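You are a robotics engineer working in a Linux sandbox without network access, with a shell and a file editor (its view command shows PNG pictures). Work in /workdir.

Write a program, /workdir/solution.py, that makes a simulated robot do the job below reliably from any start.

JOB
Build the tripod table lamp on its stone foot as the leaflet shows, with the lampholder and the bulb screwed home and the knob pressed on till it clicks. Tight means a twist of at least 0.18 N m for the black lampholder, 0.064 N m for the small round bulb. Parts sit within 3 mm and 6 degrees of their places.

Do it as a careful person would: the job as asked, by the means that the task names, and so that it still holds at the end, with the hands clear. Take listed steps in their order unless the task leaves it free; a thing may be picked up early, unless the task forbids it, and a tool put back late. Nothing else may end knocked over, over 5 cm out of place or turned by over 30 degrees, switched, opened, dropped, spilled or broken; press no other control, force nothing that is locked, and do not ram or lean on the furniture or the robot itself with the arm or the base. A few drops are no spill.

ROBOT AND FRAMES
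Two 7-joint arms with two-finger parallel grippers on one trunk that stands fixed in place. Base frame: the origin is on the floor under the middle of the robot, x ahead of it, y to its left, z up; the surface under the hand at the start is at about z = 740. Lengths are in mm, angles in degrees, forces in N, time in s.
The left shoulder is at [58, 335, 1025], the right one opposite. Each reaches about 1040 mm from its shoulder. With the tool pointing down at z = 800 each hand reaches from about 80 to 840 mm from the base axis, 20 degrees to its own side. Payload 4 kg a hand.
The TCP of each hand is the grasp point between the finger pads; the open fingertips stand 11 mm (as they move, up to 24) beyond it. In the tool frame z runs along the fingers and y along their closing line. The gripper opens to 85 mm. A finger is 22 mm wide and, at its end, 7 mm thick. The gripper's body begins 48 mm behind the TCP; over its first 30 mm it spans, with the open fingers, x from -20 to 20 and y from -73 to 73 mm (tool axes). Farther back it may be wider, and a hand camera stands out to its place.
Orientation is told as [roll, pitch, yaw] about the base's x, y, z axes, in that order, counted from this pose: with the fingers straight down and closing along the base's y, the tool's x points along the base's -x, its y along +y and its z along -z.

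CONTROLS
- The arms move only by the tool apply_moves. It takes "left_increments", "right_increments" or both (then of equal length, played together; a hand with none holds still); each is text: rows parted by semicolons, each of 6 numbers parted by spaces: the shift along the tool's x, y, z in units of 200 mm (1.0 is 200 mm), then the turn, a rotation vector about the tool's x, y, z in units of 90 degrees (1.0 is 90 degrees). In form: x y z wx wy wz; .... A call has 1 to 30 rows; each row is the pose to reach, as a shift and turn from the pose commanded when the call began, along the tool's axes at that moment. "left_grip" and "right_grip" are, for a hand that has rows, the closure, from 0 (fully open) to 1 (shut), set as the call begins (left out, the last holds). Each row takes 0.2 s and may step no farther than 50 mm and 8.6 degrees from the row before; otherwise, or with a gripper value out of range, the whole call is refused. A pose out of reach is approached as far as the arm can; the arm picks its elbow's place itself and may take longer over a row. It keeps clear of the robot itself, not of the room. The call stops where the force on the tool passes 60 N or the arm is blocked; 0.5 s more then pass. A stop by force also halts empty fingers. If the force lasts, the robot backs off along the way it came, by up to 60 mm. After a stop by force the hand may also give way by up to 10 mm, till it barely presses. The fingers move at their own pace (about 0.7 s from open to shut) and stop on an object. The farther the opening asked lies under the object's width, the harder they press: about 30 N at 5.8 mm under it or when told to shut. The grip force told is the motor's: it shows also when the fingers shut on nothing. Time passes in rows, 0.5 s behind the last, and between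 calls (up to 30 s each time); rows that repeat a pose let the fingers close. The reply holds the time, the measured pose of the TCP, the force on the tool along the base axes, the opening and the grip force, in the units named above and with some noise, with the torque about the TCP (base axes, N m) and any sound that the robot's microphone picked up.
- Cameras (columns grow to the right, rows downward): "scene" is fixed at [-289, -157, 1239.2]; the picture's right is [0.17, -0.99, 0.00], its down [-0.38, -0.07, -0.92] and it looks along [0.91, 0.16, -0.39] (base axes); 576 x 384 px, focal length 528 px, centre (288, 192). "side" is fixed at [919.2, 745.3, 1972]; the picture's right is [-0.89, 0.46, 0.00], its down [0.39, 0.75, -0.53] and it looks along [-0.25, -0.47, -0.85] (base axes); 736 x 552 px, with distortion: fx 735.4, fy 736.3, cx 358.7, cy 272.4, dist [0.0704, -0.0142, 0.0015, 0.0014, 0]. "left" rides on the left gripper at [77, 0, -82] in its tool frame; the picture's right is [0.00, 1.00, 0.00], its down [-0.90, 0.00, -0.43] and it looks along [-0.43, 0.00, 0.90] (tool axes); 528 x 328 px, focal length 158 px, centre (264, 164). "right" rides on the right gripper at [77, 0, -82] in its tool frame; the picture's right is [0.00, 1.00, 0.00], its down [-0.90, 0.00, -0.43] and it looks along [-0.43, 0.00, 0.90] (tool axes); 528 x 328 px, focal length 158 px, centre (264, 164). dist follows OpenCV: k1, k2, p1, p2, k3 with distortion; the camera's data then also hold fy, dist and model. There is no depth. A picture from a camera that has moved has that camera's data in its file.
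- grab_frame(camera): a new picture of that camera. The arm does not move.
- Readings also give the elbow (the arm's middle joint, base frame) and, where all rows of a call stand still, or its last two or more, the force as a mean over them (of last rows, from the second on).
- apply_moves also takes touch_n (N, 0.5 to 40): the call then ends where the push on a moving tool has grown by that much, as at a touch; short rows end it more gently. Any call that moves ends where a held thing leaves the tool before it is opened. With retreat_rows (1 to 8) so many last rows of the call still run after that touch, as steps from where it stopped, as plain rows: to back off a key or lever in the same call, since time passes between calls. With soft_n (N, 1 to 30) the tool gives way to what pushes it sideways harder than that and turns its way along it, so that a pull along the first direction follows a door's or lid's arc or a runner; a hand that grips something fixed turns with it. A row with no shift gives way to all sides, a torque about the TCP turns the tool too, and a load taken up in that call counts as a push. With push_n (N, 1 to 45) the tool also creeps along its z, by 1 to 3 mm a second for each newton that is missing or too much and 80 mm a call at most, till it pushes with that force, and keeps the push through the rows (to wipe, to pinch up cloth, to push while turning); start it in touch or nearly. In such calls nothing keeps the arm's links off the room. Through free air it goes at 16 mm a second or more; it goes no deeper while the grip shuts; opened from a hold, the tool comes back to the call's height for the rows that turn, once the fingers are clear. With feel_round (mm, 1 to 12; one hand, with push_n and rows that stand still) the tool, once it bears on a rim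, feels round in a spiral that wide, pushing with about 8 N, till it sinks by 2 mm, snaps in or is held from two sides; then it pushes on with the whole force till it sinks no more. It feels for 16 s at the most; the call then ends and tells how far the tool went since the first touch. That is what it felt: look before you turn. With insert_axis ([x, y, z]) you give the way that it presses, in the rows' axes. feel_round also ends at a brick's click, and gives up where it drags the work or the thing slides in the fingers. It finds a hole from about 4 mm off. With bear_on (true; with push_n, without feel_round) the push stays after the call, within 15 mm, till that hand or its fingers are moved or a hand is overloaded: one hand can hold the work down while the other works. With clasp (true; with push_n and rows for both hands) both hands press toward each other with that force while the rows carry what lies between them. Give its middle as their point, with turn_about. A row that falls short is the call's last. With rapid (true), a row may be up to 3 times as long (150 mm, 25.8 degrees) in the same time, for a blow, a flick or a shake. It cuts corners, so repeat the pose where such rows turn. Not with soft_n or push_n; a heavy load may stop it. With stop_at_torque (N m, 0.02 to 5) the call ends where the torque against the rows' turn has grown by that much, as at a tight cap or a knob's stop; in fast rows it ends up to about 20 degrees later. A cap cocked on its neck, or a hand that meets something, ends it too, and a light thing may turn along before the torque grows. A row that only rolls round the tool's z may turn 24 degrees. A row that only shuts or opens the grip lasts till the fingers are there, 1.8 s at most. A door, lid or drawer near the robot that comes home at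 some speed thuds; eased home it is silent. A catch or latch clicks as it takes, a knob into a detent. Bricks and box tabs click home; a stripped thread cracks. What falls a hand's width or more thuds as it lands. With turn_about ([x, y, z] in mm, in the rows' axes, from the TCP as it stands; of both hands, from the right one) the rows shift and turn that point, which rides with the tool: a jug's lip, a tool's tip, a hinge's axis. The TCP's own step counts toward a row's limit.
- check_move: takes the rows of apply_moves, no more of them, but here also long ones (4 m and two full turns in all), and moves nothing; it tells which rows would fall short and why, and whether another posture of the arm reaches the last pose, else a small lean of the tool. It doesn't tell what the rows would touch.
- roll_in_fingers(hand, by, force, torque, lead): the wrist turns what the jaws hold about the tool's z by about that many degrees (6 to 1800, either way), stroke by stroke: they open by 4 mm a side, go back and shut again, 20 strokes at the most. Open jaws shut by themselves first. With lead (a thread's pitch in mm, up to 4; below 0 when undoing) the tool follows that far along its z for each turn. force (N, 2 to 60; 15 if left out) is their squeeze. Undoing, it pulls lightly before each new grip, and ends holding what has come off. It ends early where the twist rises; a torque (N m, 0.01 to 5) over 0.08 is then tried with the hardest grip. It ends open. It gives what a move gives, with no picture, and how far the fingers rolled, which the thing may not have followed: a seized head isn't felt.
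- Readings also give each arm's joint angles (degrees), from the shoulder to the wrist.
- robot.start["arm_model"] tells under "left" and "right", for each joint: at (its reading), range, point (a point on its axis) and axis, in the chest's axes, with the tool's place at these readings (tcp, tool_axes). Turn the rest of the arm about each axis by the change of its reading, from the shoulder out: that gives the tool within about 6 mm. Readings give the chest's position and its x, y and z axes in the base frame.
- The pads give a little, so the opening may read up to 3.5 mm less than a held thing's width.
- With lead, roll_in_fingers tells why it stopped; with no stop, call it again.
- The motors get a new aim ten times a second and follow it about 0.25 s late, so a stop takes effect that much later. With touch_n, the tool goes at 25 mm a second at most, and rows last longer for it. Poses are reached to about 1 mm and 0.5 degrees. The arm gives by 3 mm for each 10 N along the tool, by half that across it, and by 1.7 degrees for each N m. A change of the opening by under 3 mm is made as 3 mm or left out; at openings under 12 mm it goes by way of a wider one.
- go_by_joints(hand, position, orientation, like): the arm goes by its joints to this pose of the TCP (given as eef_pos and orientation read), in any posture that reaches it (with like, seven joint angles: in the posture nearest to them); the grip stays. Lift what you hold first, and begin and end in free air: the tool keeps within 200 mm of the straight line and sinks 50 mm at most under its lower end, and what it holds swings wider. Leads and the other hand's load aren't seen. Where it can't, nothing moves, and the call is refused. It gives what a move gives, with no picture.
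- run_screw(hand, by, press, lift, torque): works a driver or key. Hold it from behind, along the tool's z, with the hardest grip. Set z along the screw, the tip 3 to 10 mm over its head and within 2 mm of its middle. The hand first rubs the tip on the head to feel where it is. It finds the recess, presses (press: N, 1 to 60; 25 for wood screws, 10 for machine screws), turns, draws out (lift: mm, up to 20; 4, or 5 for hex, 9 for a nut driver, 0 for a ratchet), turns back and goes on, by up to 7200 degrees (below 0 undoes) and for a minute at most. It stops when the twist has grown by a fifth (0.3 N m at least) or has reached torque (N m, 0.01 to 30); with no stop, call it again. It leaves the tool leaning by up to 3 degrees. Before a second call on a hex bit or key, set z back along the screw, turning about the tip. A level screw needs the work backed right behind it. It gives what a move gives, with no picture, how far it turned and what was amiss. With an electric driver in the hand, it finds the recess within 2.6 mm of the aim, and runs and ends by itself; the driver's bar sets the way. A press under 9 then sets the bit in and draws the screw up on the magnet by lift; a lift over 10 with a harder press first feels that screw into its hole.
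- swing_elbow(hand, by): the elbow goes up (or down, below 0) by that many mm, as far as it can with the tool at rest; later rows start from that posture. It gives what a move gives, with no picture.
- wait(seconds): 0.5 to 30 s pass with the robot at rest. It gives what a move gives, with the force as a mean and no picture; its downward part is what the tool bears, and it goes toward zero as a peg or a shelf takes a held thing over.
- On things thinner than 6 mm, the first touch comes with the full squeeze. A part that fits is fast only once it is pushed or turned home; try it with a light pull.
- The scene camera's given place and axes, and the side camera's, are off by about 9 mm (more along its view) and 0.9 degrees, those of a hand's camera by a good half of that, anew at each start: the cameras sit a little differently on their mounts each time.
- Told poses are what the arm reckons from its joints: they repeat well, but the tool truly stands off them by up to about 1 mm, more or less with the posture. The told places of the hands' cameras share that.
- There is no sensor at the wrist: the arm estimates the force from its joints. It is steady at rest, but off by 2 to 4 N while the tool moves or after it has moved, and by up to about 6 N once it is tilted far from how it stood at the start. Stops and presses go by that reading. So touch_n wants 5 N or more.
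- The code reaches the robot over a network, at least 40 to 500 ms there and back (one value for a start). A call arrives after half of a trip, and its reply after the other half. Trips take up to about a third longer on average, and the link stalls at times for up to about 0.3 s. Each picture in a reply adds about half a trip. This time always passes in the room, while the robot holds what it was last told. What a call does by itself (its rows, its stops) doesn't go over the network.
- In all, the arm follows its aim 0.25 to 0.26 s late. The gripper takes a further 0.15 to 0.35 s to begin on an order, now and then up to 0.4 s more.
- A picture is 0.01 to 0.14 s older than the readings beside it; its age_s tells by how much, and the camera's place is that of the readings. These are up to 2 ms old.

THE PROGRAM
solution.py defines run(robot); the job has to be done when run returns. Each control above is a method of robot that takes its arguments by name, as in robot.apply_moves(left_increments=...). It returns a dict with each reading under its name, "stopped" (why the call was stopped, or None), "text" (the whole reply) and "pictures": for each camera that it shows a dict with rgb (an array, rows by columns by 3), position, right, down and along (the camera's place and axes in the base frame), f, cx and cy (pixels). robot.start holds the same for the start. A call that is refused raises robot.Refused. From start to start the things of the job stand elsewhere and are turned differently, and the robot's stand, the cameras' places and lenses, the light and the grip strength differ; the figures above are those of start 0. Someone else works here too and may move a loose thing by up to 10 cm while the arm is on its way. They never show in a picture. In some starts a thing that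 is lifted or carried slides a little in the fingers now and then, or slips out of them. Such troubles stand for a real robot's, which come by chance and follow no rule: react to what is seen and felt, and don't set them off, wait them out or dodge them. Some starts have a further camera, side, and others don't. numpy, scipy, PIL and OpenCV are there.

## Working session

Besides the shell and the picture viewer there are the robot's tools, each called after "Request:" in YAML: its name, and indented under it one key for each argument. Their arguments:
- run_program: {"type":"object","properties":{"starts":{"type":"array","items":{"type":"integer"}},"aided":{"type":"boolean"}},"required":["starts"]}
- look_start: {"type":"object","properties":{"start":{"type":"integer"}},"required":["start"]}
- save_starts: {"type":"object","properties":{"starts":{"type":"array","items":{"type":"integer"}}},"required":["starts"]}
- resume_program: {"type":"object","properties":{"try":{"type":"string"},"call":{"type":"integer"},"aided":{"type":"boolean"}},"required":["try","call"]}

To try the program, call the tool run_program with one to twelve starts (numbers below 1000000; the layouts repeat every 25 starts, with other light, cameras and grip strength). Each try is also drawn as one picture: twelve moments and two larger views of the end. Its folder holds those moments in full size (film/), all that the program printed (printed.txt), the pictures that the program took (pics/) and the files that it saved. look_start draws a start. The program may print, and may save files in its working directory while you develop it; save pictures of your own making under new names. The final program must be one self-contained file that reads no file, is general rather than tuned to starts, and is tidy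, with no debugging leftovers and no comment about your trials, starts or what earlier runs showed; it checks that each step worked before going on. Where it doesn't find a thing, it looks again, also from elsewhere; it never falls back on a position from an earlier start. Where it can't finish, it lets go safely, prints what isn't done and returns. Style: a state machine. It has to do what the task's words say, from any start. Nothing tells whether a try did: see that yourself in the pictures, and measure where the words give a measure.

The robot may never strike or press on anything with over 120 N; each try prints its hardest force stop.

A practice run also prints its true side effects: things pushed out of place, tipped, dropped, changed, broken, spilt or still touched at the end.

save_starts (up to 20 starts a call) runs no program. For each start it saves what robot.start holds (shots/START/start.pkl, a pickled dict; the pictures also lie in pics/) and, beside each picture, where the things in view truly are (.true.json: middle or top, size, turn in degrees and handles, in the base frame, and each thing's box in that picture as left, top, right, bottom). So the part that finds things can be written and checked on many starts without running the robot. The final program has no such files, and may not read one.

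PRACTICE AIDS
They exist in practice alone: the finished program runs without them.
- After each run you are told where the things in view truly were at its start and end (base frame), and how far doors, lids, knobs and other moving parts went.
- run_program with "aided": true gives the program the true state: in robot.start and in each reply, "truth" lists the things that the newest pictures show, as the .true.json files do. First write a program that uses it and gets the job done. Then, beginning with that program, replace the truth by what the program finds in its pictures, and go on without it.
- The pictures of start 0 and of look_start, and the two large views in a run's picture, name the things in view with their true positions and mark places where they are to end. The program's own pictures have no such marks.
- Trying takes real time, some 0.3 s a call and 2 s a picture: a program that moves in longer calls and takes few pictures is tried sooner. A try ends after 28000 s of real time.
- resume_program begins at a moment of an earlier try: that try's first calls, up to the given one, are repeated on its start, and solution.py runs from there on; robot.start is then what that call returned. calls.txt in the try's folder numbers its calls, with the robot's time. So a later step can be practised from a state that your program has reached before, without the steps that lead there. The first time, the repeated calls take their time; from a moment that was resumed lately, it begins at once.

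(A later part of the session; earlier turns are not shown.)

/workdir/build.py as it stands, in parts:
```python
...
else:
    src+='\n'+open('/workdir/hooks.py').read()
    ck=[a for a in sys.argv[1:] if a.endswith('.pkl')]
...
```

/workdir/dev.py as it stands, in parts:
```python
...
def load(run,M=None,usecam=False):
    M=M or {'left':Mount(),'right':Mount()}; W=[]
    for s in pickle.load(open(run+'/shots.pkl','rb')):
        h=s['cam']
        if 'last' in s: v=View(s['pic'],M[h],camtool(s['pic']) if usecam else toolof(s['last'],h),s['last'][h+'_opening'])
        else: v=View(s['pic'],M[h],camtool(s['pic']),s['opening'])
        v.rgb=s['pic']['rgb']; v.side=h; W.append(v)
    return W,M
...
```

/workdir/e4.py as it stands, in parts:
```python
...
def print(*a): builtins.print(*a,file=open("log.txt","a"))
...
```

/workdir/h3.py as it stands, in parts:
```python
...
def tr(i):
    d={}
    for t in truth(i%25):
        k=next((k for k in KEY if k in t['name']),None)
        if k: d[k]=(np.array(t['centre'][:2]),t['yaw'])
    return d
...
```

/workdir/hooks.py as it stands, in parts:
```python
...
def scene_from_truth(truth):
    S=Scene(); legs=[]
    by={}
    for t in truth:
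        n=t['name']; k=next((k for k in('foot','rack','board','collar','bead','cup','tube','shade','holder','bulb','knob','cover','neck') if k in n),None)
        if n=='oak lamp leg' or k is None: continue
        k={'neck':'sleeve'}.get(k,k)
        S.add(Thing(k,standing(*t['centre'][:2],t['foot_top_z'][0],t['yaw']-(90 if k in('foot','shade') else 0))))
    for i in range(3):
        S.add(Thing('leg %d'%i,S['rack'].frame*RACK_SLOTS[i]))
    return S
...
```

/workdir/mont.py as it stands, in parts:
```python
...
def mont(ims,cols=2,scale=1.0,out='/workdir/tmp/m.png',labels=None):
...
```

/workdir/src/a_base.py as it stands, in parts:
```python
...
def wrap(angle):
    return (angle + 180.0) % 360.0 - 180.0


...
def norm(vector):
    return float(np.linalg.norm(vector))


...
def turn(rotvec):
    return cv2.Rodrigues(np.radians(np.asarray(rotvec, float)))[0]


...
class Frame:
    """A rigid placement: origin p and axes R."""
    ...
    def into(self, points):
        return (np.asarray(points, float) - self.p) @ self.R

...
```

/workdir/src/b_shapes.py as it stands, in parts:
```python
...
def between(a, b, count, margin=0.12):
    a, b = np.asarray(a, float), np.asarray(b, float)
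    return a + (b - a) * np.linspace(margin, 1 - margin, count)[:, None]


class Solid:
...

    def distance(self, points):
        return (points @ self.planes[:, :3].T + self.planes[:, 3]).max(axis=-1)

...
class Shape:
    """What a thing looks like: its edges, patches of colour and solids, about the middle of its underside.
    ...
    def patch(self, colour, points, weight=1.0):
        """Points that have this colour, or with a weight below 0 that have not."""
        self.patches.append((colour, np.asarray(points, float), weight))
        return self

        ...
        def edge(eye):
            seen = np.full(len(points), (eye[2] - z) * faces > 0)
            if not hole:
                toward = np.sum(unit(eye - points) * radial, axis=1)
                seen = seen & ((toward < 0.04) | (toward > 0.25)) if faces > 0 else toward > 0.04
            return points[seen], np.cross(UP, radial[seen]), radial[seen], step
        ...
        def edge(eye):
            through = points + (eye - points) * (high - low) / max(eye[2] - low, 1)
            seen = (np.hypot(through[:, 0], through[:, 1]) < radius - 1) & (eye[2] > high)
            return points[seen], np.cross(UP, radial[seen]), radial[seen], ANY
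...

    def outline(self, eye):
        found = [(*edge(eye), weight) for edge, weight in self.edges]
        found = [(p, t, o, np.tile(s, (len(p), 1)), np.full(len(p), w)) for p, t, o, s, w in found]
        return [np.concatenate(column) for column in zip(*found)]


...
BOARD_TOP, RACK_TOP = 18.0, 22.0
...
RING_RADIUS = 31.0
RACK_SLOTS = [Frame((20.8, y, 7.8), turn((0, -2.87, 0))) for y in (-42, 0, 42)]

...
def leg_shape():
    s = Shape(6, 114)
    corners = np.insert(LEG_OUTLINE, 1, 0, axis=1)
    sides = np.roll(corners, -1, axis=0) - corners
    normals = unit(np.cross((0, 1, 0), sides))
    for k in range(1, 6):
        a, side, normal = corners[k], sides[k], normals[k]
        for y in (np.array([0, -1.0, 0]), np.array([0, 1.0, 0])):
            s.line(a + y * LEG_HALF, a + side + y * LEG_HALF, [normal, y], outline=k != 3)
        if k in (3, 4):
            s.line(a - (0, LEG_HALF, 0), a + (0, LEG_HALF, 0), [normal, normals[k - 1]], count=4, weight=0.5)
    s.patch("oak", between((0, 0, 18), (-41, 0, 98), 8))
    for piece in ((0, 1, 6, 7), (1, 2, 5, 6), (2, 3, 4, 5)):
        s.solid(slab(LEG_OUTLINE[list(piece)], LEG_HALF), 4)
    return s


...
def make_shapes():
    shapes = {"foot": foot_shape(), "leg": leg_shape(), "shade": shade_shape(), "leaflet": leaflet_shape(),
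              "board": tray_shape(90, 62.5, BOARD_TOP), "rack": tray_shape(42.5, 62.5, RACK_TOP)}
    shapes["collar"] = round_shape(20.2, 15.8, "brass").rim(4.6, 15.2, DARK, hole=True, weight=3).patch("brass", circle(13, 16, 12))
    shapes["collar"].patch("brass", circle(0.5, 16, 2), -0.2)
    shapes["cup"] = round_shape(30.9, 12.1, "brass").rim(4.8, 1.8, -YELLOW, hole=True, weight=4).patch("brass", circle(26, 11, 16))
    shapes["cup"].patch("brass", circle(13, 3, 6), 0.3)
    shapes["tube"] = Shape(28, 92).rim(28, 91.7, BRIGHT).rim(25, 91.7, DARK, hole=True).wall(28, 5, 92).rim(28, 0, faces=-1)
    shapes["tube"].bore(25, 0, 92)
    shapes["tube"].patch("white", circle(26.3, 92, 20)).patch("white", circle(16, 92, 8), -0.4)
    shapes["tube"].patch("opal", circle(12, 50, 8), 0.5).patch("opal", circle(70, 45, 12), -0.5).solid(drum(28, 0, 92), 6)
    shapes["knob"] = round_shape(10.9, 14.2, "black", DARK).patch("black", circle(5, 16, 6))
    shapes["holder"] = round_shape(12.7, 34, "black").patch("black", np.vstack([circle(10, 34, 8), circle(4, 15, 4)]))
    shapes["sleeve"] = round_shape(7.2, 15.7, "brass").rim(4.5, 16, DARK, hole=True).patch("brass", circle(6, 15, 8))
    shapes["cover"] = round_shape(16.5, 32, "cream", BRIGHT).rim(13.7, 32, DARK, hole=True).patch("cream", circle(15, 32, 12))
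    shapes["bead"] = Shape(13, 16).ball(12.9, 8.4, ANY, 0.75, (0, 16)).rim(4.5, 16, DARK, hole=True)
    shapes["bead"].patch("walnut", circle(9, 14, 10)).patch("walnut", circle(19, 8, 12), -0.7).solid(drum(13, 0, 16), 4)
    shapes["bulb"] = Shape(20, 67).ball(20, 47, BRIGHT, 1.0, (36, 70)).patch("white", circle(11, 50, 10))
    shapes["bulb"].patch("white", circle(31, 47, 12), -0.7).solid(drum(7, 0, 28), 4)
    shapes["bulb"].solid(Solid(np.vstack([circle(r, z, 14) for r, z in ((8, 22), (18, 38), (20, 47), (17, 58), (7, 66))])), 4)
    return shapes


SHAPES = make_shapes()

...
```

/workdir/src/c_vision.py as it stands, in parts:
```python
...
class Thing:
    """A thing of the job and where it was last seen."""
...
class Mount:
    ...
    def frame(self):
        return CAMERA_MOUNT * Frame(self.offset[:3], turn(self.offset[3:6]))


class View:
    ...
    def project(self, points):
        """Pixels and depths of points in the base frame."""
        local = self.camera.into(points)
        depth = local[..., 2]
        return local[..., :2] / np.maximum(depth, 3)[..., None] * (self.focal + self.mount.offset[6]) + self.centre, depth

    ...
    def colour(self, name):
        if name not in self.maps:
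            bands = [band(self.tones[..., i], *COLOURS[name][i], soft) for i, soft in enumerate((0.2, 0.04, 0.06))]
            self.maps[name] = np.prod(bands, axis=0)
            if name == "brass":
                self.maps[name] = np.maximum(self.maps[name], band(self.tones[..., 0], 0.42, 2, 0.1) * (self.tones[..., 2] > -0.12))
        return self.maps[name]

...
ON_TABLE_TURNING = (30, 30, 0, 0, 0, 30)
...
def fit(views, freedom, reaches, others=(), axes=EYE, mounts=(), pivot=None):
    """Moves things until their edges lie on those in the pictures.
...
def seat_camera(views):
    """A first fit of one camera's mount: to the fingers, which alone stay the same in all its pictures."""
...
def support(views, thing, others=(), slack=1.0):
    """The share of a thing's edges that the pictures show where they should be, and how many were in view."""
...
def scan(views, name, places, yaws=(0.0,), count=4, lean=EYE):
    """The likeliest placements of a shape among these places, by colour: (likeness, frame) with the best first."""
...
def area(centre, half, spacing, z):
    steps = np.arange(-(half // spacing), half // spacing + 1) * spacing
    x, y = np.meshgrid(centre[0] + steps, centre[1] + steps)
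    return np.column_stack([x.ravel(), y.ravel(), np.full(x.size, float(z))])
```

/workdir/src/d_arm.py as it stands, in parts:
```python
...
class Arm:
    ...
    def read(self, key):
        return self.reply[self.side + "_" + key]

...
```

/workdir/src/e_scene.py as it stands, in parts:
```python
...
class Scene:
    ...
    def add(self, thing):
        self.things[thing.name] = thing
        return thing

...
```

```bash
cd /workdir; python3 - <<'EOF'
s=open('src/b_shapes.py').read()
s=s.replace('''    def distance(self, points):''','''    def moved(self, frame):
        solid = copy.copy(self)
        solid.corners, solid.triangles = frame.out(self.corners), frame.out(self.triangles)
        normals = self.planes[:, :3] @ frame.R.T
        solid.planes = np.column_stack([normals, self.planes[:, 3] - normals @ frame.p])
        return solid

    def distance(self, points):''')
s=s.replace('''    def outline(self, eye):''','''    def include(self, other, frame, colours=1.0):
        """Takes in another shape that stands at this frame."""
        def moved(edge):
            def moved_edge(eye):
                points, tangents, outward, step = edge(frame.into(eye))
                return frame.out(points), tangents @ frame.R.T, outward @ frame.R.T, step
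            return moved_edge
        self.edges += [(moved(edge), weight) for edge, weight in other.edges]
        self.patches += [(colour, frame.out(points), weight * colours) for colour, points, weight in other.patches if colours]
        self.solids += [solid.moved(frame) for solid in other.solids]
        return self

    def outline(self, eye):''')
s=s.replace('''RACK_SLOTS = [Frame((20.8, y, 7.8), turn((0, -2.87, 0))) for y in (-42, 0, 42)]''','''RACK_SLOTS = {"leg %d" % (i + 1): Frame((20.8, y, 7.8), turn((0, -2.87, 0))) for i, y in enumerate((-42, 0, 42))}
BOARD_SLOTS = {"bulb": Frame((60, 32, 6)), "holder": Frame((0, 32, BOARD_TOP)), "cover": Frame((-60, 32, BOARD_TOP)),
               "knob": Frame((60, -32, BOARD_TOP)), "sleeve": Frame((0, -32, BOARD_TOP)), "bead": Frame((-60, -32, BOARD_TOP))}
TRAYS = {"rack": RACK_SLOTS, "board": BOARD_SLOTS}''')
s=s.replace('''    return shapes


SHAPES''','''    for tray, slots in TRAYS.items():
        laden = shapes["laden " + tray] = Shape(shapes[tray].radius, shapes[tray].height)
        for name, slot in slots.items():
            laden.include(shapes[name.split()[0]], slot, 0.5)
        laden.include(shapes[tray], Frame())
    return shapes


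SHAPES''')
s=s.replace('''    s.patch("oak", between((0, 0, 18), (-41, 0, 98), 8))''','''    s.patch("oak", between((0, 0, 18), (-41, 0, 98), 8))
    s.patch("oak", np.vstack([between((0, y, 18), (-41, y, 98), 4) for y in (-21, 21)]), -0.5)''')
open('src/b_shapes.py','w').write(s)
s=open('hooks.py').read()
s=s.replace('''    for i in range(3):
        S.add(Thing('leg %d'%i,S['rack'].frame*RACK_SLOTS[i]))''','''    for k,f in RACK_SLOTS.items(): S.add(Thing(k,S['rack'].frame*f))''')
open('hooks.py','w').write(s)
EOF
cat > h4.py <<'EOF'
from h3 import *
ims=[]
for run in sorted(glob.glob('runs/008_*')):
    i=int(run.split('start')[1]); W,M=load(run); T=tr(i)
    for h in M: seat_camera([v for v in W if v.side==h])
    print(run)
    for name in('board','rack'):
        t0=time.time(); c=T['foot'][0]
        F=scan(W,'laden '+name,area(c,480,6,740),np.arange(0,360,8),3)
        out=[]
        for s,f in F:
            t=Thing(name,f,SHAPES['laden '+name]); fit(W,{t:ON_TABLE_TURNING},(4,3,2))
            out.append('%.2f e%.0f %.0f sup %.2f/%d'%(s,norm(t.frame.p[:2]-T[name][0]),wrap(t.frame.yaw-T[name][1]),*support(W,t,slack=1.5)))
        print('  ',name,' | '.join(out),'%.1fs'%(time.time()-t0))
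    v=min(W,key=lambda v:norm(v.project(np.r_[T['foot'][0],740])[0]-(264,140)))
    ims+=[v.rgb,(np.dstack([v.colour('oak'),v.colour('wood'),v.colour('walnut')])*255).astype(np.uint8),(np.dstack([v.colour('cream'),v.colour('white'),v.colour('black')])*255).astype(np.uint8)]
mont(ims,3,1.1)
EOF
python3 h4.py
```

```text
runs/008_start14
   board 0.36 e0 0 sup 0.72/1251 | 0.22 e126 -133 sup 0.28/1052 | 0.17 e96 -90 sup 0.32/1480 20.1s
   rack 0.67 e2 -0 sup 0.86/468 | 0.42 e556 -169 sup 0.45/260 | 0.39 e43 3 sup 0.59/496 10.7s
runs/008_start15
   board 0.39 e1 -0 sup 0.88/1450 | 0.22 e97 -89 sup 0.31/1531 | 0.17 e95 89 sup 0.33/1173 19.3s
   rack 0.73 e1 0 sup 0.85/859 | 0.37 e43 3 sup 0.52/791 | 0.33 e42 1 sup 0.56/923 11.4s
runs/008_start17
   board 0.51 e2 -0 sup 0.93/1362 | 0.24 e100 -93 sup 0.23/1501 | 0.21 e97 89 sup 0.27/1065 19.0s
   rack 0.65 e2 -0 sup 0.91/735 | 0.39 e43 -0 sup 0.58/647 | 0.29 e45 9 sup 0.47/880 11.7s
runs/008_start21
   board 0.36 e1 0 sup 0.87/1043 | 0.21 e94 -86 sup 0.27/1179 | 0.18 e74 65 sup 0.34/1031 19.4s
   rack 0.69 e1 0 sup 0.91/488 | 0.33 e43 -1 sup 0.66/441 | 0.30 e47 -16 sup 0.36/474 11.5s
runs/008_start24
   board 0.51 e1 -0 sup 0.90/1288 | 0.23 e96 -90 sup 0.34/905 | 0.20 e90 80 sup 0.40/1510 20.1s
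   rack 0.62 e1 0 sup 0.87/791 | 0.38 e42 0 sup 0.62/695 | 0.26 e239 82 sup 0.22/478 11.1s
```

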